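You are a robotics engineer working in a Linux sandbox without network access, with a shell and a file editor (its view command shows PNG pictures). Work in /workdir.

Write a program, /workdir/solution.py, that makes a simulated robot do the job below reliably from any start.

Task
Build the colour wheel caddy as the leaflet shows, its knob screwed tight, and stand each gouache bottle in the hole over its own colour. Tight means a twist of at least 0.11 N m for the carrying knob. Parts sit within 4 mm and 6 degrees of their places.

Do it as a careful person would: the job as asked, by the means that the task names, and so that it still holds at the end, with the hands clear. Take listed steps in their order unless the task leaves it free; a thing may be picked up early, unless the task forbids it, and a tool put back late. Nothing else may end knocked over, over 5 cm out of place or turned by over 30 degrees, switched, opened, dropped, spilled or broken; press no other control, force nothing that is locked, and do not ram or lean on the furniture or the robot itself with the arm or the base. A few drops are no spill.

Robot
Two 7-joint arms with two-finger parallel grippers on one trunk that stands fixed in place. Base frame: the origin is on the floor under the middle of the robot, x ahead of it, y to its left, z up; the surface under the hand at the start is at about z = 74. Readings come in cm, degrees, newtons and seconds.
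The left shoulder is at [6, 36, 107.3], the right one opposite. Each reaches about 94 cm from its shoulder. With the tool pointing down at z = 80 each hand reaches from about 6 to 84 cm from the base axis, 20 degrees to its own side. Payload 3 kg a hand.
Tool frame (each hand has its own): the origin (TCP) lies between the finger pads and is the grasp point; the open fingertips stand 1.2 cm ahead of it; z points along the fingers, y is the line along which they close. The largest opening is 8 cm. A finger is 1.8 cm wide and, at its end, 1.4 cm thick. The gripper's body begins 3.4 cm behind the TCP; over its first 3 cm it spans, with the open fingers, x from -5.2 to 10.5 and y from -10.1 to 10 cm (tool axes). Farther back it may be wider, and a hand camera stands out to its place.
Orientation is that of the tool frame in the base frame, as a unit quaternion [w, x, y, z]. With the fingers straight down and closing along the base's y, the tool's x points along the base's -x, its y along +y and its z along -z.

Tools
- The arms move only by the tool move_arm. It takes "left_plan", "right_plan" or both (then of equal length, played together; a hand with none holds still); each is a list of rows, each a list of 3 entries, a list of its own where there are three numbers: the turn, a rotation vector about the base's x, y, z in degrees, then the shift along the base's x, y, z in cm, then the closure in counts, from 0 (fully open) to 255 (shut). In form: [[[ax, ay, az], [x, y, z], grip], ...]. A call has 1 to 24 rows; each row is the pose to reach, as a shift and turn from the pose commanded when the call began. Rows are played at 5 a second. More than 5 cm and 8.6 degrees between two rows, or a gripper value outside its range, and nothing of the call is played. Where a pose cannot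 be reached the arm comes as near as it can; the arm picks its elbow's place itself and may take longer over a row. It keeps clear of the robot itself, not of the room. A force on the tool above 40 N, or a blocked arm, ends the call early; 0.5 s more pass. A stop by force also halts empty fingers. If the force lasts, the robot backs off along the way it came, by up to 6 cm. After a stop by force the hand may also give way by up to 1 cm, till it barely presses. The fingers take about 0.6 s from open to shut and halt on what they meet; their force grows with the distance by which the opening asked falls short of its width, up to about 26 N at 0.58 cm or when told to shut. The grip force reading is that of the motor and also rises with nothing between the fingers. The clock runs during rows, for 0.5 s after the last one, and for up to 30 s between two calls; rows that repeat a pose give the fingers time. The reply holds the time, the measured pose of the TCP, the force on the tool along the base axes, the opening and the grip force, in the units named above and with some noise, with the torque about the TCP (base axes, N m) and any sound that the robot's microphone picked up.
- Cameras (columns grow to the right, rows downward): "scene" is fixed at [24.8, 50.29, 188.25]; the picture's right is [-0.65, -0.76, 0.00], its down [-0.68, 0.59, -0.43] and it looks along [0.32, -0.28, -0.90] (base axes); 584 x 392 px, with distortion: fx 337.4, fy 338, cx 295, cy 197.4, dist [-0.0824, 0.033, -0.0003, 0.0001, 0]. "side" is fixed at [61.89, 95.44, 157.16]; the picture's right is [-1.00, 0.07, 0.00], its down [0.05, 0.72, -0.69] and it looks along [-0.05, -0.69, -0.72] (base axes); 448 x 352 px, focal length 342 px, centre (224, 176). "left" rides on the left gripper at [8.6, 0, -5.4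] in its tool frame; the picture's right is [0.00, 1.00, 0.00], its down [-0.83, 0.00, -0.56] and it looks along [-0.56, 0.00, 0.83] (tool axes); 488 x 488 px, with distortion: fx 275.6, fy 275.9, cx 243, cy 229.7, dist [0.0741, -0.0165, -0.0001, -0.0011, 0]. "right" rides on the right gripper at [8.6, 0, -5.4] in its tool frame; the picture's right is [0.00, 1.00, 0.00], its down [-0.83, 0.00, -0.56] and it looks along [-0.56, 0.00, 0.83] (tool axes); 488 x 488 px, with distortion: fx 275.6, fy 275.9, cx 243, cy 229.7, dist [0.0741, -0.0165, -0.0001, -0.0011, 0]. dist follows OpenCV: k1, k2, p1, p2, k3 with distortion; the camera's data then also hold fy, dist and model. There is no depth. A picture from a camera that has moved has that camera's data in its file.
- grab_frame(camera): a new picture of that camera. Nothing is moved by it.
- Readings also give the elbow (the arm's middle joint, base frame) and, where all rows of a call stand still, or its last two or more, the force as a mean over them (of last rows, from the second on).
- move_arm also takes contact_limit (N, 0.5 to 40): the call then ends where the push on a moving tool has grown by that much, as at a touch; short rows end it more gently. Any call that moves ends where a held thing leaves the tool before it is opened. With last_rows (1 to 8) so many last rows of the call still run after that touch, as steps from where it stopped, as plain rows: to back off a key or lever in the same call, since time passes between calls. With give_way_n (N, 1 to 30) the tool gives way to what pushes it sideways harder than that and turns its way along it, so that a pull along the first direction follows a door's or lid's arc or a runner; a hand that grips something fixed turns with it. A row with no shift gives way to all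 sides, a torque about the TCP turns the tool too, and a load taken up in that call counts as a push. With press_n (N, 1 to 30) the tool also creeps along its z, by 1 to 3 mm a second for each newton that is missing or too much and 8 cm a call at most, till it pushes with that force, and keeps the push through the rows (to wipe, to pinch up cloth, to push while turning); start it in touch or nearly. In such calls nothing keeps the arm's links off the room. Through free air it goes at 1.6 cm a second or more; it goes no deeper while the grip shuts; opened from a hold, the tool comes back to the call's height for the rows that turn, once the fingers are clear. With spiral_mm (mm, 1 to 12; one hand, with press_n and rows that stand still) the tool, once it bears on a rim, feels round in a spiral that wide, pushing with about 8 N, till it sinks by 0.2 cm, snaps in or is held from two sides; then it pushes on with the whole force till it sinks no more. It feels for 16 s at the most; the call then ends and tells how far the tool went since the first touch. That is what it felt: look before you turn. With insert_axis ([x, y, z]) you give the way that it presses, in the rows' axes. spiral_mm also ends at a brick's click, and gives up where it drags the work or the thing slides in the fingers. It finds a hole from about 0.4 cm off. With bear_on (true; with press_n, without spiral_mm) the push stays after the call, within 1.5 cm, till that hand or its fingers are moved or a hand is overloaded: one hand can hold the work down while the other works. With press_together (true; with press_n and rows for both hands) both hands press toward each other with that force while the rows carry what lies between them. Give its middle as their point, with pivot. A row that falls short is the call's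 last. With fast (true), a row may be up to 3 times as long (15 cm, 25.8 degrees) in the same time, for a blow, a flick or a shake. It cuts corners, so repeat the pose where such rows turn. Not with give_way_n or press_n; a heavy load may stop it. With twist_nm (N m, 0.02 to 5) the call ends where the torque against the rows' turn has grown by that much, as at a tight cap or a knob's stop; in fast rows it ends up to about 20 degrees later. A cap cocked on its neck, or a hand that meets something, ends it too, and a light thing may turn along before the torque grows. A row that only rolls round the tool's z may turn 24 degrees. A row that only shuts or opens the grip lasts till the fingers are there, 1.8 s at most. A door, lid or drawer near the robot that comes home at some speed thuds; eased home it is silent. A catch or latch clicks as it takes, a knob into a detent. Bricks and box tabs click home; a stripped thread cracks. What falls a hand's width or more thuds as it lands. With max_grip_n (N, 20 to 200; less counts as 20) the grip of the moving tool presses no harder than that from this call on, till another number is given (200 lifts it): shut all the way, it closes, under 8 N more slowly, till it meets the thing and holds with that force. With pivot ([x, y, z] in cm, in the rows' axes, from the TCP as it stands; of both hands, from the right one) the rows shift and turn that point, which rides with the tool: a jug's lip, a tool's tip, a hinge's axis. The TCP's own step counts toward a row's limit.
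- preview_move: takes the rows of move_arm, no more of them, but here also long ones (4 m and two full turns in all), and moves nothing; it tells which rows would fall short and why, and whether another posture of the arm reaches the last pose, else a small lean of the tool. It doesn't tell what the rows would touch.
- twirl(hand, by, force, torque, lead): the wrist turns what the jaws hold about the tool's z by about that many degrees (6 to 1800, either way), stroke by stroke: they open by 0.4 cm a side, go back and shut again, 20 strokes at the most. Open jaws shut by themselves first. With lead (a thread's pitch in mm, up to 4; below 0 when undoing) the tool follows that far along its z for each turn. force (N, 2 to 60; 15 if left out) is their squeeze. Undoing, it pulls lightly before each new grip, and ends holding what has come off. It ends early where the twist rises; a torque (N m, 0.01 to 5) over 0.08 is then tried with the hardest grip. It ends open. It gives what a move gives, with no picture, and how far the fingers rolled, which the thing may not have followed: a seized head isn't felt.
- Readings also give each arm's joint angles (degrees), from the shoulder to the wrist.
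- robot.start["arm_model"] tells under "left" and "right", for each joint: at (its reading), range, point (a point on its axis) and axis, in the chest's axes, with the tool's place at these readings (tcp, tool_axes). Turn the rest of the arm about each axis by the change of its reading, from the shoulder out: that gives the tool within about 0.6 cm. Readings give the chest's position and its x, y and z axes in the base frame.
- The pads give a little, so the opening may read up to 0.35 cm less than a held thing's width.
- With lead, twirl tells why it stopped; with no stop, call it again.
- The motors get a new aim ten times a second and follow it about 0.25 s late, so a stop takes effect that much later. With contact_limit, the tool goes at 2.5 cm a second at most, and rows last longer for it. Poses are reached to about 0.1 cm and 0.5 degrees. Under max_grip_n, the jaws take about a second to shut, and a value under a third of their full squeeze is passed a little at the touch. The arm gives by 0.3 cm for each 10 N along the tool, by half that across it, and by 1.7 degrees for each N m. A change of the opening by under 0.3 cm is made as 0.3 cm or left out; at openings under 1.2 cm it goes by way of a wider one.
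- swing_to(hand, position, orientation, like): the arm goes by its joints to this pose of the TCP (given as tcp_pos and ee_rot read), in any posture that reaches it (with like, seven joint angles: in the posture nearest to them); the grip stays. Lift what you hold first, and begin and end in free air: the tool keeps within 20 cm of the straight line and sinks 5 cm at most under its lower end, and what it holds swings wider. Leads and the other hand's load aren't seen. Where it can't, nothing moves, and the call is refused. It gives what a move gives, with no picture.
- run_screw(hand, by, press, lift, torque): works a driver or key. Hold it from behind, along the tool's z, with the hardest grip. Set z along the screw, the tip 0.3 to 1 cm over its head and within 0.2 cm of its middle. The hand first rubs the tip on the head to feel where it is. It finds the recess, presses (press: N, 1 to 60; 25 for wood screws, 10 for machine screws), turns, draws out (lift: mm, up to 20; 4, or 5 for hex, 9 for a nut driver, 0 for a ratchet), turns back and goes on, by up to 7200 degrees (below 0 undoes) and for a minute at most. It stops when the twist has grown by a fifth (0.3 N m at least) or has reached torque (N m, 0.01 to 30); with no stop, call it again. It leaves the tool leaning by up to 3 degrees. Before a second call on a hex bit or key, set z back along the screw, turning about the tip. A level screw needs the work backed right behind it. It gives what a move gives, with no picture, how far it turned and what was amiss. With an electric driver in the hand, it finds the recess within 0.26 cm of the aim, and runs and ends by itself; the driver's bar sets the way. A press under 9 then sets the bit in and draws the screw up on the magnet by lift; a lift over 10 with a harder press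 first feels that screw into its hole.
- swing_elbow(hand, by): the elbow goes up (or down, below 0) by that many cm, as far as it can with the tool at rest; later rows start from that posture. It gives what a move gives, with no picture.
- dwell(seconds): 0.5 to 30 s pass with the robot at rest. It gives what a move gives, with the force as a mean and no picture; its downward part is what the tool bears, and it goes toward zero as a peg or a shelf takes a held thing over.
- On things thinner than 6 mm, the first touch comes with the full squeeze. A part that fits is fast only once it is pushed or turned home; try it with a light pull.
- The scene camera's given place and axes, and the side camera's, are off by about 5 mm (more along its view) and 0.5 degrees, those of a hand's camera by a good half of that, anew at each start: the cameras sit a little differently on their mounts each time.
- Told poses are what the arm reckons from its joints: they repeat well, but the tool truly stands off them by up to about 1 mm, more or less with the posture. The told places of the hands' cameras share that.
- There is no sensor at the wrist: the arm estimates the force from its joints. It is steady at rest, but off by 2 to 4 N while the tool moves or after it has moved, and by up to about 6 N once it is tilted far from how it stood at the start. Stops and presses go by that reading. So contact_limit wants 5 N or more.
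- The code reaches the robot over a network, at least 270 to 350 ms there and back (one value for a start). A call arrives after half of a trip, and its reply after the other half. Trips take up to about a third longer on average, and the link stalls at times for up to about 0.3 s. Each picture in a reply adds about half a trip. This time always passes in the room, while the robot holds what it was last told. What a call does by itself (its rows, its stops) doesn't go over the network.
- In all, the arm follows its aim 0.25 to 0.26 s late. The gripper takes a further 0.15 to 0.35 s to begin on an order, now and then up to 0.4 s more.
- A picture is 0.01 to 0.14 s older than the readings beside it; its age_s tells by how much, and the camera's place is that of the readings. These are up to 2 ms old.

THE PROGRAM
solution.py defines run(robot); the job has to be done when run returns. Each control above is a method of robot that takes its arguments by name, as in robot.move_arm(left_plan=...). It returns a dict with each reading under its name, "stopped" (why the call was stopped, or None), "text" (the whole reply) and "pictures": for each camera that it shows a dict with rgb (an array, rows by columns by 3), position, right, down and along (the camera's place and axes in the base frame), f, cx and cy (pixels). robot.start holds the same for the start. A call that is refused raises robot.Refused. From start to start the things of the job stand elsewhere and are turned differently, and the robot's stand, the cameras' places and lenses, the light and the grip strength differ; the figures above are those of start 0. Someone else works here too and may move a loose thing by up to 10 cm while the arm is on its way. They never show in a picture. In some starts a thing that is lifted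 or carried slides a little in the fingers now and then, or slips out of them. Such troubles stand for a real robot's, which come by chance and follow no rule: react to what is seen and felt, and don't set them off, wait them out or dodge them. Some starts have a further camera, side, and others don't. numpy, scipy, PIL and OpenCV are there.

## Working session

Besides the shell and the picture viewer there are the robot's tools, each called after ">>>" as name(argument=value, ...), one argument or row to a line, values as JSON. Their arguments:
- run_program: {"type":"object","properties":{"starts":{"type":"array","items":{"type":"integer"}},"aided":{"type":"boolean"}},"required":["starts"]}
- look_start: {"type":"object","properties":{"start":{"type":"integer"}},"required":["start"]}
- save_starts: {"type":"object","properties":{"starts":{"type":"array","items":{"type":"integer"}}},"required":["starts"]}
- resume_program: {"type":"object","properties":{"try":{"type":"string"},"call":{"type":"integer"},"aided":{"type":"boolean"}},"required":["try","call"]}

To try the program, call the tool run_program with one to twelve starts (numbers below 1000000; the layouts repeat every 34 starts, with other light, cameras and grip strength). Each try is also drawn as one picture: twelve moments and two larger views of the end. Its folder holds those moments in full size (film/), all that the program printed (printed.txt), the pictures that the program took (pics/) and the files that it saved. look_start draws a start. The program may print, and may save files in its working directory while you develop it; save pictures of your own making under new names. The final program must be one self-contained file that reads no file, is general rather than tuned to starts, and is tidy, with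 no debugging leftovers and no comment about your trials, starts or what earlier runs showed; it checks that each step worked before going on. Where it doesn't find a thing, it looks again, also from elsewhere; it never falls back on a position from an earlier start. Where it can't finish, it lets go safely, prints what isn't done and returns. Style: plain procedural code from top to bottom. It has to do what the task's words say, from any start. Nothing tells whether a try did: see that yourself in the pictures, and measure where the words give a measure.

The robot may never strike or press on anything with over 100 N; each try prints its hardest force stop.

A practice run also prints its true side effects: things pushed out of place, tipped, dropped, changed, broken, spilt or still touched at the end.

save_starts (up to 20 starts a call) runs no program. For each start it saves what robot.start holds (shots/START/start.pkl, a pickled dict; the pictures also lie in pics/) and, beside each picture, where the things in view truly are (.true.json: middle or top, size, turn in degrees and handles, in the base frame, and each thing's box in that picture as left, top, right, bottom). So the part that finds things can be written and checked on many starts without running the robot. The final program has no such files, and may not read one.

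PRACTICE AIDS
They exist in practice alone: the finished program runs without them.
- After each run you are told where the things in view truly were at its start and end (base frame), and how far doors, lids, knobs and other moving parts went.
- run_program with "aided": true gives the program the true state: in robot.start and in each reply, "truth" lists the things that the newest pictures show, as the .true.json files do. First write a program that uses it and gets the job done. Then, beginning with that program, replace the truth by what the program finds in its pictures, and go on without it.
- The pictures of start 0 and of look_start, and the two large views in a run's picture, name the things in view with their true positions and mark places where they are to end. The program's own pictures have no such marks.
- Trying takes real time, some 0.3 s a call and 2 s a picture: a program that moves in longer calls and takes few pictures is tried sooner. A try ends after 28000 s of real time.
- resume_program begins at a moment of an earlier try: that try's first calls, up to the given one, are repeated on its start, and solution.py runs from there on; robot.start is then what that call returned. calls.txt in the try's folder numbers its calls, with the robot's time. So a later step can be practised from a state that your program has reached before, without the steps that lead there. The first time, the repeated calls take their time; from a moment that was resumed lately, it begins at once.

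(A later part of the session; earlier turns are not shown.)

```bash
cd /workdir && cat src/a_head.py src/d_arm.py
```

```text
"""Build the colour wheel caddy and stand each gouache bottle over its own colour.

Lengths are in cm and angles in degrees. A thing is a dict with its kind, its
origin "c" and its axes "R" (z runs along its own upright axis).
"""
from functools import partial

import cv2
import numpy as np
from scipy.optimize import linear_sum_assignment
from scipy.spatial.transform import Rotation

UP = np.array([0.0, 0.0, 1.0])
HANDS = ("left", "right")
SIDE = {"left": 1, "right": -1}
TOOL_DOWN = np.diag([-1.0, 1.0, -1.0])
STRAIGHT_ELBOW, LINK_RADIUS, RELEASE_SLACK, ROLLING_WIDTH = 38, 6.2, 0.9, 1.8
CAMERA_AT = np.array([8.6, 0.0, -5.4])
CAMERA_AXES = np.array([[0, 1, 0], [-0.8281, 0, -0.5607], [-0.5607, 0, 0.8281]])

# The hues of the base's sectors, anticlockwise from above, and the leaflet's steps.
HUE = {"red": 3, "orange": 24, "yellow": 50, "green": 117, "teal": 185, "blue": 228, "purple": 263, "pink": 326}
PILLARS = ("pillar 1", "pillar 2", "pillar 3", "pillar 4")
STEPS = (PILLARS, ("plate",), ("knob",), ("green", "yellow", "orange", "red"), ("pink", "purple", "blue", "teal"))
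SLOTS = sum(STEPS, ())
ROD_GRIP, KNOB_GRIP, KNOB_TWIST, EASY_REACH, MISHAP_LIMIT = 6.5, 5.2, 0.3, 73.5, 30
MISHAP_LIMIT = 6  #D

# Nominal sizes; one common scale is measured on the base.
BASE_APOTHEM, PLATE_APOTHEM = 10.5, 9.1
BOTTLE_RING, PIN_RING, PLATE_HOLE = 6.774, 3.39, 1.67
BASE_THICK, PLATE_THICK, BOARD_THICK = 2.2, 0.6, 0.6
POCKET_DEPTH, PEG, PILLAR_BODY, BOSS = 0.87, 0.8, 4.0, 1.6
BOARD_HALF, LEAFLET_HALF, LEAFLET_TALL, LEAFLET_LEAN, DESK_HEIGHT = (17.0, 40.0), 21.0, 29.7, 22.5, 74.0
HOLDERS_AT, HOLDERS_HALF = np.array([-12.35, 26.2, 0]), np.array([1.7, 9.9, 1.25])
# Each kind as a stack of cylinders (from, to, radius) along its z, and the rims (z, radius) that show.
STACK = {"pillar": [(0, 0.8, 0.36), (0.8, 4.8, 0.75), (4.8, 5.6, 0.36)],
         "bottle": [(0, 7.2, 1.58), (7.2, 10.0, 1.27)],
         "knob": [(0, 3.95, 1.07), (3.95, 6.15, 1.72), (6.15, 6.5, 1.3)],
         "plate": [(-0.6, 0, 9.5), (0, 1.6, 1.59)],
         "base": [(-2.2, 0, 11.0), (0, 7.4, 0.36)],
         "board": [], "leaflet": []}
RIMS = {"pillar": [(0, 0.3), (0.8, 0.75), (4.8, 0.75), (5.6, 0.3)],
        "bottle": [(0.05, 1.58), (1.1, 1.58), (4.25, 1.58), (7.6, 1.27), (10.0, 1.27), (10.0, 0.89)],
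        "knob": [(0, 1.07), (6.5, 1.3)]}

# The part of the desk that is searched, as a grid.
CELL = 0.2
GRID = np.stack(np.meshgrid(np.arange(22, 112, CELL), np.arange(-78, 76, CELL), [0.0], indexing="ij"), -1)[:, :, 0]

state = {}


# ---------------------------------------------------------------- geometry

def norm(v):
    return np.linalg.norm(v, axis=-1)


def unit(v):
    v = np.asarray(v, float)
    return v / np.maximum(norm(v), 1e-9)[..., None]


def flat(v):
    return np.asarray(v, float) * [1, 1, 0]


def polar(radius, angle):
    a = np.radians(angle)
    return np.stack([radius * np.cos(a), radius * np.sin(a), 0 * (radius * a)], -1)


def heading(v):
    return np.degrees(np.arctan2(v[..., 1], v[..., 0]))


def wrap(angle, period=360):
    return (angle + period / 2) % period - period / 2


def turn(vector):
    return Rotation.from_rotvec(np.radians(vector)).as_matrix()


def turn_vector(R):
    return np.degrees(Rotation.from_matrix(R).as_rotvec())


def angle_between(a, b):
    return np.degrees(np.arccos(np.clip((unit(a) * unit(b)).sum(-1), -1, 1)))


def turn_onto(a, b):
    """The shortest turn that takes direction a to direction b."""
    return turn(unit(np.cross(a, b)) * angle_between(a, b))


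def tool_axes(yaw, pitch=0):
    """Fingers down; a positive pitch points them toward the hand camera's side."""
    return turn([0, 0, yaw]) @ turn([0, pitch, 0]) @ TOOL_DOWN


def make(kind, c, R=None, **more):
    return dict(kind=kind, c=np.array(c, float), R=np.eye(3) if R is None else R, **more)


def point_on(thing, local):
    return thing["c"] + state["scale"] * np.asarray(local, float) @ thing["R"].T


def length(kind):
    return STACK[kind][-1][1]


def middle(thing):
    return point_on(thing, [0, 0, length(thing["kind"]) / 2 if thing["kind"] in RIMS else 0])


def lying(kind, centre, yaw, rise=0):
    R = turn([0, 0, yaw]) @ turn([0, 90 - rise, 0])
    return make(kind, centre - state["scale"] * length(kind) / 2 * R[:, 2], R)


def tilt(thing):
    return angle_between(thing["R"][:, 2], UP)


def cylinders(thing):
    """A thing as cylinders (foot, axis, height, radius, middles of the holes that one can see through)."""
    s, kind = state["scale"], thing["kind"]
    holes = point_on(thing, polar(BOTTLE_RING, np.arange(8) * 45.0)) if kind == "plate" else ()
    return [(point_on(thing, [0, 0, a]), thing["R"][:, 2], (b - a) * s, r * s, holes if a < 0 else ()) for a, b, r in STACK[kind]]


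def solids_of(things, but=None):
    return [c for t in things if t is not but for c in cylinders(t)]


def cylinder_distance(points, foot, axis, height, radius):
    p = points - foot
    a = p @ axis
    out = np.sqrt(np.maximum((p * p).sum(-1) - a * a, 0)) - radius
    a = np.abs(a - height / 2) - height / 2
    return np.hypot(np.maximum(a, 0), np.maximum(out, 0)) + np.minimum(np.maximum(a, out), 0)


def box_distance(points, centre, R, half):
    d = np.abs((points - centre) @ R) - half
    return norm(np.maximum(d, 0)) + np.minimum(d.max(-1), 0)


def hidden(points, eye, solids, slack):
    """Which points lie behind one of the cylinders, each shrunk by the slack."""
    out = np.zeros(len(points), bool)
    ray = eye - points
    for foot, axis, height, radius, holes in solids:
        p = points - foot
        a, da = p @ axis, ray @ axis + 1e-9
        t1, t2 = (slack - a) / da, (height - slack - a) / da
        lo, hi = np.maximum(np.minimum(t1, t2), 0), np.minimum(np.maximum(t1, t2), 1)
        p, d = p - a[:, None] * axis, ray - da[:, None] * axis
        t = np.clip(-(p * d).sum(1) / ((d * d).sum(1) + 1e-9), lo, hi)
        behind = (lo < hi) & (norm(p + t[:, None] * d) < radius - slack)
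        for hole in holes:
            gaps = [norm(np.cross(points + t[:, None] * ray - hole, axis)) for t in (lo, hi)]
            behind &= np.maximum(*gaps) > PLATE_HOLE * state["scale"] - 0.1
        out |= behind
    return out


# ---------------------------------------------------------------- the arms and the room around them

def forward(hand, q):
    """Tool places and axes, and the joints' points and axes, for a batch of joint angles."""
    model, chest = state["arms"][hand], state["chest"]
    R, shift, points, axes = np.tile(np.eye(3), (len(q), 1, 1)), np.zeros((len(q), 3)), [], []
    for j, (axis, point) in enumerate(zip(unit(model["axis"]), np.array(model["point"]))):
        points.append(R @ point + shift)
        axes.append(R @ axis)
        joint = turn((q[:, j] - model["at"][j])[:, None] * axis)
        shift = shift + np.einsum("nij,nj->ni", R, point - joint @ point)
        R = R @ joint
    return R @ model["tcp"] + shift + chest, R @ np.array(model["tool_axes"]).T, np.stack(points, 1) + chest, np.stack(axes, 1)


def shoulder(hand):
    return state["chest"] + state["arms"][hand]["point"][0]


def inverse(hand, P, R, seed=None):
    """Elbow-up joint angles for a batch of tool poses, and whether they reach them."""
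    limits = np.array(state["arms"][hand]["range"]) + [4, -4]
    limits[3, 0] = STRAIGHT_ELBOW
    if seed is None:
        bearing = heading(P - 21 * R[:, :, 2] - shoulder(hand))
        roll = SIDE[hand] * (heading(R[:, :, 1]) - 90 - bearing)
        seed = np.tile([0.0, 15, 0, 110, 0, 50, 0], (len(P), 1))
        seed[:, 0], seed[:, 6] = -SIDE[hand] * bearing, limits[6].mean() + wrap(roll - limits[6].mean())
    q = np.array(seed, float)
    for left in range(28, -1, -1):
        p, r, points, axes = forward(hand, q)
        miss = np.c_[P - p, 20 * np.radians(turn_vector(R @ r.transpose(0, 2, 1)))]
        J = np.concatenate([np.cross(axes, p[:, None] - points), 20 * axes], 2)
        solve = J @ np.linalg.inv(J.transpose(0, 2, 1) @ J + np.eye(6))
        drift = np.radians(q) * [0, 0, -0.5, 0, 0, 0, 0] * (left > 5)
        step = drift + np.einsum("nij,nj->ni", solve, miss - np.einsum("nji,nj->ni", J, drift))
        step /= np.maximum(1, np.abs(step).max(1, keepdims=True) / 0.4)
        q = np.clip(q + np.degrees(step), limits[:, 0], limits[:, 1])
    return q, norm(miss) < 0.1


def hand_points(width):
    """Points on the hand in the tool frame, with the room that each wants around it."""
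    fingers = [(x * wide, side * (width / 2 + y * thick), z) for side in (-1, 1) for x in (-1, 0, 1) for y in (0, 0.5, 1)
               for z, wide, thick in ((1.08, 0.9, 1.4), (0, 0.9, 1.5), (-1.1, 1, 1.9), (-2.3, 1.05, 2.3))]
    body = [(x, y, -3.6) for x in np.linspace(-2, 2, 5) for y in np.linspace(-10.2, 10.2, 21)]
    body += [(x * wide, y, z) for x in (-1, 1) for y in np.linspace(-10.2, 10.2, 9) for z, wide in ((-5.5, 2.6), (-8, 3), (-11, 3.3))]
    body += [(x, y, -3.9) for x in (-5.2, -4.1, -3, 3, 4, 5, 6, 7.1, 8.2, 9.3, 10.5) for y in (-1.7, -0.6, 0.6, 1.7)]
    body += [(x, y, z) for x in (-5.2, 10.5) for y in (-1.7, 1.7) for z in (-6, -8)]
    body += [p + z * UP for p in polar(5.4, np.arange(12) * 30.0) for z in (-11, -14, -17, -20, -23.5, -27, -30)]
    body += [(x, y, z) for x in (-2.5, 2.5) for y in (-9.5, 9.5) for z in (-13, -16.5)]
    return np.array(fingers + body, float), np.r_[np.full(len(fingers), 0.1), np.full(len(body), 0.45)]


def rim_points(thing):
    rims = [circle([0, 0, z], r, 8 + 2 * int(r))[0] for a, b, r in STACK[thing["kind"]] for z in (a, (a + b) / 2, b)]
    return point_on(thing, np.concatenate(rims))


def link_points(hand, q):
    """Middles of balls, LINK_RADIUS wide, that cover an arm from the elbow to the wrist; the forearm bulges to the left."""
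    _, _, joints, axes = forward(hand, q)
    elbow, wrist, left = joints[:, 3], joints[:, 4], axes[:, 5] * np.sign(state["arms"][hand]["axis"][5][1])
    shares = ((1, 0), (0.5, 0), (0.25, 0), (0, 0), (0.45, 4), (0.3, 6.5), (0.15, 7), (0, 7.5), (0, 4))
    return np.stack([wrist + share * (elbow - wrist) + bulge * left for share, bulge in shares] + [joints[:, 6]], 1)


def solid_distance(points, solids):
    """From points to the nearest cylinder; far ones are skipped."""
    distance = np.full(points.shape[:-1], 9.0)
    lo, hi = points.reshape(-1, 3).min(0), points.reshape(-1, 3).max(0)
    for foot, axis, height, radius, _ in solids:
        centre, extent = foot + axis * height / 2, np.abs(axis) * height / 2 + radius * np.sqrt(np.maximum(1 - axis ** 2, 0)) + 9
        if (centre + extent > lo).all() and (centre - extent < hi).all():
            near = (np.abs(points - centre) < extent).all(-1)
            distance[near] = np.minimum(distance[near], cylinder_distance(points[near], foot, axis, height, radius))
    return distance


def room_distance(hand, points, things):
    """From points, grouped by pose, to the furniture, the robot's other parts and some things."""
    other = HANDS[1 - HANDS.index(hand)]
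    robot = [(flat(shoulder(h)), UP, shoulder(h)[2] + 10, 12, ()) for h in HANDS] + [(park_place(other) - 2 * UP, UP, 40, 13, ())]
    distance = solid_distance(points, solids_of(things) + robot)
    if "leaflet" not in state:
        return np.minimum(distance, points[..., 2] - state["desk"] - 12)
    board, scale = state["board"], state["scale"]
    local = (points - board["c"]) @ board["R"]
    back = (state["leaflet"]["c"] - board["c"]) @ board["R"][:, 0] + 19
    return np.min([distance, points[..., 2] - state["desk"], leaflet_distance(points) - 0.7,
                   box_distance(local, -UP, np.eye(3), [scale * BOARD_HALF[0], scale * BOARD_HALF[1], 1]),
                   box_distance(local, scale * HOLDERS_AT, np.eye(3), scale * HOLDERS_HALF),
                   local[..., 1] - state["desk ends"][0] - 1, state["desk ends"][1] + 6 - local[..., 1], back - local[..., 0]], axis=0)


def placed(P, R, points):
    return P[:, None] + np.einsum("nij,kj->nki", R, points)


def pose_costs(hand, P, R, width, things, rise=0, leeway=0):
    """How awkward each tool pose is; infinite where it collides or, up to a rise above it, is out of reach."""
    points, room = hand_points(width)
    world, cost = placed(P, R, points), np.full(len(P), np.inf)
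    clear = room_distance(hand, world, things) - room
    finger = room < 0.2
    ok = np.flatnonzero(clear.min(1) > -leeway)
    if not len(ok):
        return cost
    q, reached = inverse(hand, P[ok], R[ok])
    if rise:
        reached &= inverse(hand, P[ok] + rise * UP, R[ok], q)[1]
    limits = np.array(state["arms"][hand]["range"])
    links = room_distance(hand, link_points(hand, q), things).min(1) - LINK_RADIUS
    cloth = np.maximum(on_grid(state["cloth"], world[ok]) - world[ok, :, 2], 0)
    value = (3 * ramp(clear[ok][:, finger].min(1), 0.9, 0) ** 2 + 3 * ramp(clear[ok][:, ~finger].min(1), 2, 0) ** 2
             + 1.5 * cloth[:, finger].max(1) + 0.7 * cloth[:, ~finger].max(1)
             + 2 * ramp(q[:, 3], 65, STRAIGHT_ELBOW) ** 2 + np.abs(q[:, 4]) / 100 + np.abs(q[:, 6] - limits[6].mean()) / 400
             + 2 * ramp(np.minimum(q - limits[:, 0], limits[:, 1] - q).min(1), 25, 4) ** 2 + 3 * ramp(q[:, 0], 45, 75) + 3 * ramp(links, 2, 0) ** 2)
    cost[ok] = np.where(reached & (links > -leeway), value, np.inf)
    return cost


# ---------------------------------------------------------------- moving

def command(name, **arguments):
    state["reading"] = getattr(state["robot"], name)(**arguments)
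    note(name, {k: v for k, v in arguments.items() if k not in ("left_plan", "right_plan", "like", "orientation", "position")}, brief=1)  #D
    return state["reading"]


def pose(hand):
    w, x, y, z = state["reading"][hand + "_ee_rot"]
    return np.array(state["reading"][hand + "_tcp_pos"], float), Rotation.from_quat([x, y, z, w]).as_matrix()


def opening(hand):
    return state["reading"][hand + "_gripper_width"]


def move(hand, P, R=None, step=3.0, rest=0, ease=1, **options):
    """Go straight to a pose, slowing down if ease is above 1; tells why the move was stopped, if it was."""
    here, axes = pose(hand)
    shift, spin = P - here, np.zeros(3) if R is None else turn_vector(R @ axes.T)
    count = int(np.clip(np.ceil(ease * max(norm(shift) / step, norm(spin) / 7)), 1, 24 - rest))
    rows = [[list(spin * share), list(shift * share), state["grip"][hand]] for share in 1 - (np.arange(count)[::-1] / count) ** ease]
    reply = command("move_arm", **{hand + "_plan": rows + rows[-1:] * rest}, **options)
    if "leant on" in reply["text"] or "blocked" in (reply["stopped"] or ""):
        back = unit(here - pose(hand)[0]) + 2 * UP
        command("move_arm", **{hand + "_plan": [[[0, 0, 0], list(back * share), state["grip"][hand]] for share in (0.5, 1)]})
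        raise RuntimeError(f"the {hand} arm touched something")
    return reply["stopped"]


def free_move(hand, P, R=None, step=3.0):
    """A move that is meant to touch nothing."""
    for _ in range(2):
        stopped = move(hand, P, R, step)
        if stopped:
            raise RuntimeError(f"the {hand} hand was {stopped}")
        if norm(pose(hand)[0] - P) < 0.6:
            return
    raise RuntimeError(f"the {hand} hand did not get where it should")


def set_opening(hand, width):
    state["grip"][hand] = int(np.clip(255 * (1 - width / 8), 0, 255))
    move(hand, pose(hand)[0], rest=2)


def shut(hand):
    state["grip"][hand] = 255
    move(hand, pose(hand)[0], rest=4)


def all_things():
    return caddy() + state["loose"]


def path_room(hand, postures, points):
    """The least room on the way by the joints from posture to posture."""
    q = np.concatenate([np.linspace(a, b, 2 + int(np.abs(b - a).max() / 2.5)) for a, b in zip(postures, postures[1:])])
    P, R, _, _ = forward(hand, q)
    room = room_distance(hand, placed(P, R, points), all_things()).min(1)
    return np.minimum(room, room_distance(hand, link_points(hand, q), all_things()).min(1) - LINK_RADIUS)


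def swing(hand, start, end):
    """Go by the joints from one posture to another, in halves if the robot refuses the whole."""
    P, R, _, _ = forward(hand, end[None])
    x, y, z, w = Rotation.from_matrix(R[0]).as_quat()
    try:
        stopped = command("swing_to", hand=hand, position=list(P[0]), orientation=[w, x, y, z], like=list(end))["stopped"]
    except state["robot"].Refused:
        note("REFUSED", start.round(), end.round(), state["reading"][hand + "_joint angles"], count=1)  #D
        if np.abs(end - start).max() < 25:
            return free_move(hand, P[0], R[0])
        swing(hand, start, (start + end) / 2)
        return swing(hand, (start + end) / 2, end)
    if stopped:
        raise RuntimeError(f"the {hand} arm's swing was stopped ({stopped})")


def travel(hand, P, R):
    """Rise straight up, swing over everything to above a pose, and sink straight to it."""
    here, axes = pose(hand)
    points = hand_points(opening(hand))[0]
    if state["held"]:
        points = np.r_[points, rim_points(state["held"])]
    hang = [-(points @ r[2]).min() for r in (axes, R)]
    middle_way = shoulder(hand) + polar(44, heading((here + P) / 2 - shoulder(hand)))
    now, best = np.array([state["reading"][hand + "_joint angles"]]), None
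    for detour, level in [(d, z) for d in (0, 1) for z in (13.5, 17.5, 22, 27)]:
        places = [p + UP * max(0, state["desk"] + level + h - p[2]) for p, h in zip((here, P), hang)]
        turned = [axes, R]
        if detour:
            places.insert(1, flat(middle_way) + UP * (state["desk"] + level + max(hang) + 4))
            turned.insert(1, tool_axes(heading(R[:, 1]) - 90))
        q, reached = inverse(hand, np.array(places), np.array(turned))
        if places[0][2] > here[2] + 0.3:
            q[:1], reached[:1] = inverse(hand, places[0][None], axes[None], now)
        else:
            q[0], reached[0] = now[0], True
        if reached.all():
            room = path_room(hand, q, points)
            wanted = min(2.0, room[0] - 0.3, room[-1] - 0.3)
            if best is None or room.min() > best[0]:
                best = room.min(), places, q
            if room.min() > max(wanted, 0.5):
                best = room.min(), places, q
                break
    if best is None or best[0] < 0:
        raise RuntimeError(f"no clear way for the {hand} hand")
    _, places, q = best
    note("travel", hand, P, "level", level, "detour", detour, "room %.1f" % best[0], "q", q[-1].round())  #D
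    if places[0][2] > here[2] + 0.3:
        free_move(hand, places[0], axes, 4)
    for start, end in zip(q, q[1:]):
        swing(hand, start, end)
    if places[-1][2] > P[2] + 0.3:
        free_move(hand, P, R, 4)


def park_place(hand):
    return np.array([30, 38 * SIDE[hand], DESK_HEIGHT + 60])


def park(hand):
    if norm(pose(hand)[0] - park_place(hand)) > 2:
        travel(hand, park_place(hand), tool_axes(0))


def make_way_for(hand):
    park(HANDS[1 - HANDS.index(hand)])


def look(hand):
    picture = state["robot"].grab_frame(camera=hand)["pictures"][hand]
    note("look", hand, count=1)  #D
    return make_view(picture, hand, opening(hand))


def look_at(point, count, hands=HANDS, height=24.0):
    """Pictures of a place from several sides, taken by the hand that gets there best."""
    yaws, pitches = (a.ravel() for a in np.meshgrid(np.arange(0, 360, 30.0), [20, 10, 0, -12, -25, -40]))
    R = np.array([tool_axes(yaw, pitch) for yaw, pitch in zip(yaws, pitches)])
    eyes = flat(point) + (state["desk"] + height) * UP - polar((state["desk"] + height - point[2]) * np.tan(np.radians(20 - pitches)), yaws)
    P = eyes - R @ CAMERA_AT
    costs = {h: pose_costs(h, P, R, 8, all_things()) + np.abs(pitches) / 30 for h in hands}
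    hand = min(hands, key=lambda h: np.sort(np.minimum(costs[h], 20))[:12].sum() - 4 * (norm(pose(h)[0] - park_place(h)) > 2))
    traits, chosen = np.c_[eyes / 12, R[:, :, 0], 2.5 * R[:, :, 2]], []
    for _ in range(count):
        novelty = np.min([np.minimum(norm(traits - traits[k]), 2) for k in chosen] + [np.full(len(P), 2)], axis=0)
        merit = 2 * novelty - costs[hand]
        if np.isfinite(merit.max()):
            chosen.append(int(merit.argmax()))
    if chosen:
        make_way_for(hand)
        widen(hand)
    views = []
    for k in sorted(chosen, key=lambda k: wrap(yaws[k] - heading(point - shoulder(hand)) + 45 * SIDE[hand])):
        travel(hand, P[k], R[k])
        views.append(look(hand))
    return views


def widen(hand):
    if state["grip"][hand]:
        set_opening(hand, 8)
```

```bash
cd /workdir && cat src/f_handle.py | head -330
```

```text
# ---------------------------------------------------------------- choosing a grip

def is_upright(thing):
    return tilt(thing) < 8


def grip_width(kind, height):
    radius = [r for a, b, r in STACK[kind] if a <= height][-1]
    return 2 * radius * state["scale"]


def grips(thing):
    """Ways to hold a thing, as (height on its axis, lean of the tool, how far the TCP stays back, slack)."""
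    kind = thing["kind"]
    if kind == "plate":
        return [(1.25 + abs(lean) / 70, lean, 0, 1.6) for lean in (0, 8, -8, 15, -15)]
    if kind == "knob" and is_upright(thing):
        return [(KNOB_GRIP, 0, 0, slack) for slack in (1.8, 0.9)]
    if is_upright(thing):
        heights = {"pillar": (4.2, 4.5), "bottle": (9.0, 9.55)}[kind]
        leans = (0, 10, -10, 20, -20, 30, -30, 42, -42) + (52, -52, 62, -62) * (kind == "bottle")
        return [(h, lean, 0, slack) for h in heights for lean in leans for slack in (1.8, 0.9)]
    if kind == "pillar":
        return [(h, side * lean, polar(1, lean) @ [0.9, 1.08, 0] + 0.22 - 0.75 * state["scale"], slack)
                for h in (2.8, 4.1, 4.6) for side in (1, -1) for slack in (2.0, 0.9) for lean in (44, 48, 55, 65, 69, 75, 90)]
    heights, backs = {"bottle": ((1.3, 2.6, 5.9, 8.8), (0.1, 0.5)), "knob": ((2.4, 5.1), (0.15, 0.45))}[kind]
    return [(h, side * lean, back, slack) for h in (heights[:2] if thing.get("covered") else heights) for back in backs for side in (1, -1) for slack in (2.0, 0.9)
            for lean in (40, 52, 68, 75, 90, 105, 120, 132, 160)]


def tool_poses(thing, holds):
    """The tool's places and axes for pairs of a grip and a spin about the thing's axis."""
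    height, lean, back, _ = np.array([grip for grip, _ in holds], float).T
    spin, none = np.array([spin for _, spin in holds], float), np.zeros(len(holds))
    R = turn(np.c_[none, none, spin]) @ turn(np.c_[none, lean, none]) @ TOOL_DOWN
    P = state["scale"] * height[:, None] * UP - back[:, None] * unit(flat(R[:, :, 2]))
    return thing["c"] + P @ thing["R"].T, thing["R"] @ R


def hold_costs(hand, thing, holds, things, rise=0):
    P, R = tool_poses(thing, holds)
    widths = np.array([grip_width(thing["kind"], grip[0]) + grip[3] for grip, _ in holds])
    cost = np.full(len(holds), np.inf)
    sensible = (R[:, 2, 2] < -0.2) & (np.abs(R[:, 2, 1]) < 0.55)
    for width in np.unique(widths[sensible]):
        k = sensible & (widths == width)
        cost[k] = pose_costs(hand, P[k], R[k], width, things, rise)
    for place, axes in thing.get("tried", ()):
        cost += 4 * np.exp(-(norm(P - middle(thing) - place) / 2) ** 2 - ((R - axes) ** 2).sum((1, 2)) / 0.2)
    blind = on_grid(state["cloth"], placed(P, R, np.outer([0.5, 0.8, 1.1], CAMERA_AT))).max(1) > state["desk"] + 1.5
    return cost + 6 * np.abs(R[:, 2, 1]) + (2 if is_upright(thing) else 6) * blind


def levelled(thing):
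    """The same lying thing with its own y level."""
    axis = thing["R"][:, 2]
    if thing["kind"] == "plate" or abs(axis[2]) > 0.99:
        return thing
    return dict(thing, R=turn([0, 0, heading(axis)]) @ turn([0, tilt(thing), 0]))


def end_for_end(thing):
    return dict(thing, c=point_on(thing, [0, 0, length(thing["kind"])]), R=thing["R"] @ turn([0, 180, 0]))


def grip_cost(kind, grip, upright):
    height, lean, back, slack = grip
    off_middle = abs(height - 0.55 * length(kind)) * abs(np.sin(np.radians(lean)))
    return 0.25 * off_middle + (0.02 * abs(lean) if upright else 0.01 * abs(abs(lean) - 90)) + 0.5 * back + 0.8 * (slack < 1) + 0.5 * (height > length(kind) - 0.5)


def choose_grip(thing, goals, ignored=()):
    """The best hand and hold that can both take a thing and bring it to one of the goals, or None."""
    rest = [t for t in others(thing) if not any(t is i for i in ignored)]
    strays = solids_of([t for t in rest if "slot" not in t and t["kind"] != "base"])
    goals = [goal for goal in goals if solid_distance(rim_points(goal), strays).min() > 0]
    period = 90 if thing["kind"] == "plate" else 15
    spins, best = np.arange(0, 360, 15), None
    senses = [thing, end_for_end(thing)] if thing["kind"] == "pillar" and not is_upright(thing) else [thing]
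    for hand, sense in [(h, levelled(s)) for h in HANDS for s in senses]:
        if norm(flat(thing["c"] - shoulder(hand))) > 100:
            continue
        holds = [(grip, spin) for grip in grips(thing) for spin in spins]
        taking = hold_costs(hand, sense, holds, rest, 8) + [grip_cost(thing["kind"], grip, is_upright(thing)) for grip, _ in holds]
        options = {}
        for k in np.argsort(taking)[:np.isfinite(taking).sum()]:
            options.setdefault((holds[k][0][:3], holds[k][1] % period), k)
        for goal in goals if options else []:
            leaving = [((*grip, RELEASE_SLACK), spin + more) for grip, spin in options for more in range(0, 360, period)]
            placing = hold_costs(hand, goal, leaving, rest, 14 if "slot" in goal else 8).reshape(len(options), -1).min(1)
            total = taking[list(options.values())] + placing + 0.4 * (norm(pose(hand)[0] - park_place(hand)) < 2)
            if np.isfinite(total.min()) and (best is None or total.min() < best["cost"]):
                best = dict(cost=total.min(), hand=hand, hold=holds[list(options.values())[total.argmin()]], sense=sense, goal=goal)
    return best


def free_spots(thing):
    """Level places in front of the board where either hand can set a thing down and take it again."""
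    points = np.array([[x, y, 0.0] for x in range(38, 57, 2) for y in range(-26, 27, 2)])
    floor = ground(points[:, None] + np.r_[polar(6, np.arange(12) * 30.0), [[0, 0, 0]]])
    points[:, 2] = floor[:, 0]
    room = solid_distance((points + UP)[None], solids_of(others(thing)))[0]
    merit = np.where(np.ptp(floor, axis=1) == 0, np.minimum(room, 9) - 0.08 * norm(points[:, :2] - [46, 0]), -9)
    merit[norm(flat(points - middle(thing))) < 3] -= 3
    spots = []
    for k in np.argsort(-merit):
        if len(spots) < 3 and room[k] > 5.5 and merit[k] > 0 and all(norm(points[k] - s) > 9 for s in spots):
            spots.append(points[k])
    return spots


def laid_at(kind, spot, yaw):
    radius = {"pillar": 0.75, "bottle": 1.58, "knob": 1.58}[kind]
    return lying(kind, spot + radius * state["scale"] * UP, yaw, 9 * (kind == "knob"))


def plan_for(thing, ignored=(), slots=()):
    """The next move for a thing: into one of the slots if it can go there, else to stand or lie in the open."""
    kind, moves, upright = thing["kind"], thing.get("moves", 0), is_upright(thing)
    plans = [choose_grip(thing, [seat(slot) for slot in slots], ignored)] if slots and (upright or kind in ("plate", "pillar")) else []

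    def cheapest():
        return min((p for p in plans if p), key=lambda p: p["cost"], default=None)

    def consider(goals, detour):
        if not cheapest() or cheapest()["cost"] > detour + 1.5:
            plan = choose_grip(thing, goals, ignored)
            plans.append(plan and dict(plan, cost=plan["cost"] + detour))

    spots = free_spots(thing) if moves < 6 else []
    if kind != "plate":
        consider([make(kind, spot) for spot in spots], 4 + 4 * moves * upright)
    if kind != "plate" and not upright:
        consider([laid_at(kind, spot, yaw) for spot in spots[:1] for yaw in (0, 180)], 8 + 4 * moves)
    return cheapest()


# ---------------------------------------------------------------- taking and carrying

def in_tool(thing, P, R):
    return dict(thing, c=(thing["c"] - P) @ R, R=R.T @ thing["R"])


def in_room(thing, P, R):
    return dict(thing, c=P + R @ thing["c"], R=R @ thing["R"])


def check_surroundings(thing, views):
    """Follow the loose things next to one that is about to be taken."""
    for other in list(state["loose"]):
        old = middle(other)
        if other is not thing and not other.get("faint") and norm(old - middle(thing)) < 20 and in_sight(other, views):
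            if not follow(other, views) or norm(middle(other) - old) > 1:
                other["faint"], state["doubt"] = True, old
                raise RuntimeError(f"a {other['kind']} nearby may have moved")


def take(thing, plan):
    hand, hold = plan["hand"], plan["hold"]
    thing.update(c=plan["sense"]["c"], R=plan["sense"]["R"])
    width = grip_width(thing["kind"], hold[0][0])
    points, room = hand_points(width + hold[0][3])

    def aim(above=0.0):
        P, R = (a[0] for a in tool_poses(thing, [hold]))
        tips, way = P + points[room < 0.2] @ R.T, UP - R[2, 1] * R[:, 1]
        return P + (above + max((ground(tips) + 0.2 - tips[:, 2]).max(), 0)) * way / way[2], R

    def sight(slack):
        views.append(look(hand))
        gone = refine(thing, views[-1:], others(thing), slack)["score"] < 0.4 * thing["score"] * (len(views) > 1)
        there = not gone and follow(thing, views, slack) or len(views) > 1 and thing.get("covered")
        if not there or norm(aim()[0] - planned) > 1.2:
            raise RuntimeError(f"the {thing['kind']} is not where it was")

    (planned, R), views = aim(), []
    thing["tried"] = [*thing.get("tried", ()), (planned - middle(thing), R)]
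    over = max(rim_points(thing)[:, 2].max() + 2.2 - planned[2], 2.5)
    make_way_for(hand)
    widen(hand)
    travel(hand, aim(over)[0] + 6 * UP, R)
    sight(0.8)
    check_surroundings(thing, views)
    state["grip"][hand] = int(255 * (1 - (width + hold[0][3]) / 8))
    free_move(hand, *aim(over), 1.6)
    sight(0.4)
    stopped = move(hand, *aim(), step=0.6, ease=2, contact_limit=9)
    if pose(hand)[0][2] - aim()[0][2] > 0.45:
        move(hand, *aim(over))
        raise RuntimeError(f"the fingers met something by the {thing['kind']} ({stopped})")
    views.append(look(hand))
    again = refine(thing, views, others(thing), 0.25)
    note("at grip", middle(again) - middle(thing), "%.2f" % again["score"], truth_error(again), "tcp err", pose(hand)[0] - aim()[0])  #D
    thing.update(laid_flat(again if again["score"] > 0.35 else thing))
    shut(hand)
    if not -0.45 < opening(hand) - width < 0.35:
        set_opening(hand, width + hold[0][3])
        move(hand, *aim(over))
        raise RuntimeError(f"the grip on the {thing['kind']} missed")
    held = in_tool(thing, views[-1]["P"], views[-1]["R"])
    square = turn_onto(held["R"][:, 2], held["R"][:, 2] * [1, 0, 1])
    gripped = point_on(held, hold[0][0] * UP)
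    state["held"] = dict(held, c=gripped * [1, 0, 1] + square @ (held["c"] - gripped), R=square @ held["R"], width=opening(hand),
                         hand=hand, tried=[], home=make(thing["kind"], thing["c"], thing["R"]))
    forget(thing)
    view = look(hand)
    state["as seen"] = fit_in_hand(fit_in_hand(state["held"], view), view), view


def lift(hand):
    """Raise what was taken; a lying bottle is first drawn out from under the cloth."""
    P, R = pose(hand)
    thing = in_room(state["held"], P, R)
    under = on_grid(state["cloth"], point_on(thing, np.arange(3, 11)[:, None] * UP)).max() > state["desk"] + 1.5
    if thing["kind"] == "bottle" and not is_upright(thing) and under:
        points = np.r_[hand_points(opening(hand))[0], rim_points(state["held"])]
        ways = [P + 1.2 * UP + np.linspace(0, 1, 9)[:, None] * (rise * UP - far * unit(flat(thing["R"][:, 2])))
                for far, rise in ((8, 1), (8, 4), (6, 1), (6, 4), (4, 1), (4, 4), (2, 3))]
        for way in ways:
            if solid_distance(placed(way, np.tile(R, (9, 1, 1)), points), solids_of([t for t in all_things() if tilt(t) < 60])).min() > 0.6:
                free_move(hand, way[0], R, 0.6)
                free_move(hand, way[-1], R, 1)
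                break
    free_move(hand, pose(hand)[0] + 2 * UP, R, 1)
    free_move(hand, pose(hand)[0] + 4 * UP, R, 2)


def is_held(hand):
    return bool(state["held"]) and opening(hand) > 0.4 * state["held"]["width"]


def fit_in_hand(seed, view, slack=1.0, reaches=(8, 5, 3, 2, 2)):
    return fit(seed, [dict(view, P=np.zeros(3), R=np.eye(3))], slack * np.array([0.25, 0.15, 0.25]), slack * np.array([1, 3, 1]), reaches)


def sameness(thing, view, old_view):
    """How alike two pictures are within the outline of a thing in the hand, up to 1."""
    mask = np.zeros(view["image"].shape[:2], np.uint8)
    for a, b, r in STACK[thing["kind"]][thing["kind"] == "plate":]:
        rims = point_on(thing, np.concatenate([circle([0, 0, z], r, 16)[0] for z in (a, b)]))
        cv2.fillConvexPoly(mask, cv2.convexHull(project(view, view["P"] + rims @ view["R"].T).astype(np.int32)), 1)
    mask = cv2.erode(mask * (open_part(view) > 0), np.ones((9, 9))) > 0
    shades = [np.log(10 + v["image"]) for v in (view, old_view)]
    new, old = ((cv2.GaussianBlur(s, (0, 0), 1.2) - cv2.GaussianBlur(s, (0, 0), 2.4))[mask].ravel() for s in shades)
    return new @ old / (norm(new) * norm(old) + 1e-9)


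def check_hold(hand):
    """Take a picture, and follow the held thing if it has slid in the fingers since the last one."""
    held, (before, old_view), view = state["held"], state["as seen"], look(hand)
    if not is_held(hand):
        raise RuntimeError(f"the {held['kind']} has slipped out of the fingers")

    def change(found):
        return norm(rim_points(found) - rim_points(before)).max()

    def gain(found):
        return fit_in_hand(found, view, 0.01, [2])["score"] - fit_in_hand(found, old_view, 0.01, [2])["score"]

    def better(found, slides, sides, swings):
        axis = before["R"][:, 2]
        fits = [fit_in_hand(dict(before, c=R @ (before["c"] + slide * axis + side * np.cross(axis, [0, 1, 0])), R=R @ before["R"]), view)
                for slide in slides for side in sides for R in turn(np.outer(swings, [0, 1, 0]))]
        fits = [fit_in_hand(t, view) for t in fits if t["score"] > 0.9 * found["score"] and gain(t) > enough]
        return max((t for t in fits if t["score"] > max(1.12 * found["score"], 0.5)), key=lambda t: t["score"], default=found)

    note("hold", held["kind"], "same %.2f" % sameness(before, view, old_view), truth_error(in_room(held, view["P"], view["R"])))  #D
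    if sameness(before, view, old_view) > 0.65:
        state["as seen"] = before, view
        return view
    enough = max(0.6 + 2 * gain(before), 0.1)
    found = better(fit_in_hand(fit_in_hand(before, view), view), np.arange(-2.4, 2.5, 0.4), [0], [0])
    if change(found) > 0.35 or found["score"] < 0.8 * before["score"]:
        found = better(found, np.arange(-2.1, 2.2, 0.7), [0, -0.5, 0.5], [0, -8, 8, -18, 18, -30, 30, -44, 44, -58, 58])
    note("hold", held["kind"], "SLID" * int(gain(found) > enough), "%.2f" % change(found), middle(found) - middle(before), "turn", turn_vector(found["R"] @ before["R"].T), "score %.2f/%.2f gain %.2f/%.2f" % (found["score"], before["score"], gain(found), gain(before)), truth_error(in_room(held, view["P"], view["R"])))  #D
    if gain(found) > enough:
        dump("hold", (view, held, before, found, old_view))  #D
        spin = found["R"] @ before["R"].T
        state["held"], state["as seen"] = dict(held, c=found["c"] + spin @ (held["c"] - before["c"]), R=spin @ held["R"]), (found, view)
    return view


def tool_for(hand, goal, R):
    """The tool pose nearest to the axes R that brings the held thing to a goal."""
    held = state["held"]
    R = turn_onto(R @ held["R"][:, 2], goal["R"][:, 2]) @ R
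    if held["kind"] == "plate":
        R = turn([0, 0, wrap(heading(goal["R"][:, 0]) - heading(R @ held["R"][:, 0]), 90)]) @ R
    P = goal["c"] - R @ held["c"]
    if not np.isfinite(pose_costs(hand, P[None] + 0.3 * UP, R[None], opening(hand), all_things(), leeway=0.3)[0]):
        raise RuntimeError(f"the {goal['kind']} has shifted too far in the fingers")
    return P, R


def release_costs(hand, goal):
    """The costs, places and axes of the tool poses that bring the held thing to a goal."""
    held = state["held"]
    R = np.array([goal["R"] @ turn([0, 0, spin]) @ held["R"].T for spin in range(0, 360, 90 if held["kind"] == "plate" else 5)])
    P = goal["c"] - R @ held["c"]
    cost = pose_costs(hand, P + 0.1 * UP, R, held["width"] + RELEASE_SLACK - 0.1, all_things(), 14 if "slot" in goal else 8)
    return cost + 6 * np.abs(R[:, 2, 1]), P, R


def choose_release(hand, goal):
    cost, P, R = release_costs(hand, goal)
    if not np.isfinite(cost.min()):
        raise RuntimeError(f"no way to set the {goal['kind']} down as it is held")
    note("release cost %.2f" % cost.min())  #D
    return P[cost.argmin()], R[cost.argmin()]


def let_go(hand, rise):
    state["held"] = None
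    set_opening(hand, opening(hand) + 0.1 + RELEASE_SLACK)
    free_move(hand, pose(hand)[0] + 2.5 * UP, None, 0.9)
    free_move(hand, pose(hand)[0] + (rise - 2.5) * UP)


def press_down(hand, P, R):
    """Lower the tool toward a pose and a little past it, until what it holds bears on something."""
    for _ in range(5):
        before = pose(hand)[0][2]
        target = flat(P) + max(P[2] - 0.7, before - 2.6) * UP
        move(hand, target, R, 0.11, contact_limit=6)
        if not is_held(hand):
            raise RuntimeError(f"the {state['held']['kind']} has slipped out of the fingers")
        if before - pose(hand)[0][2] < 0.08:
            break
    return pose(hand)[0][2] - P[2]
```

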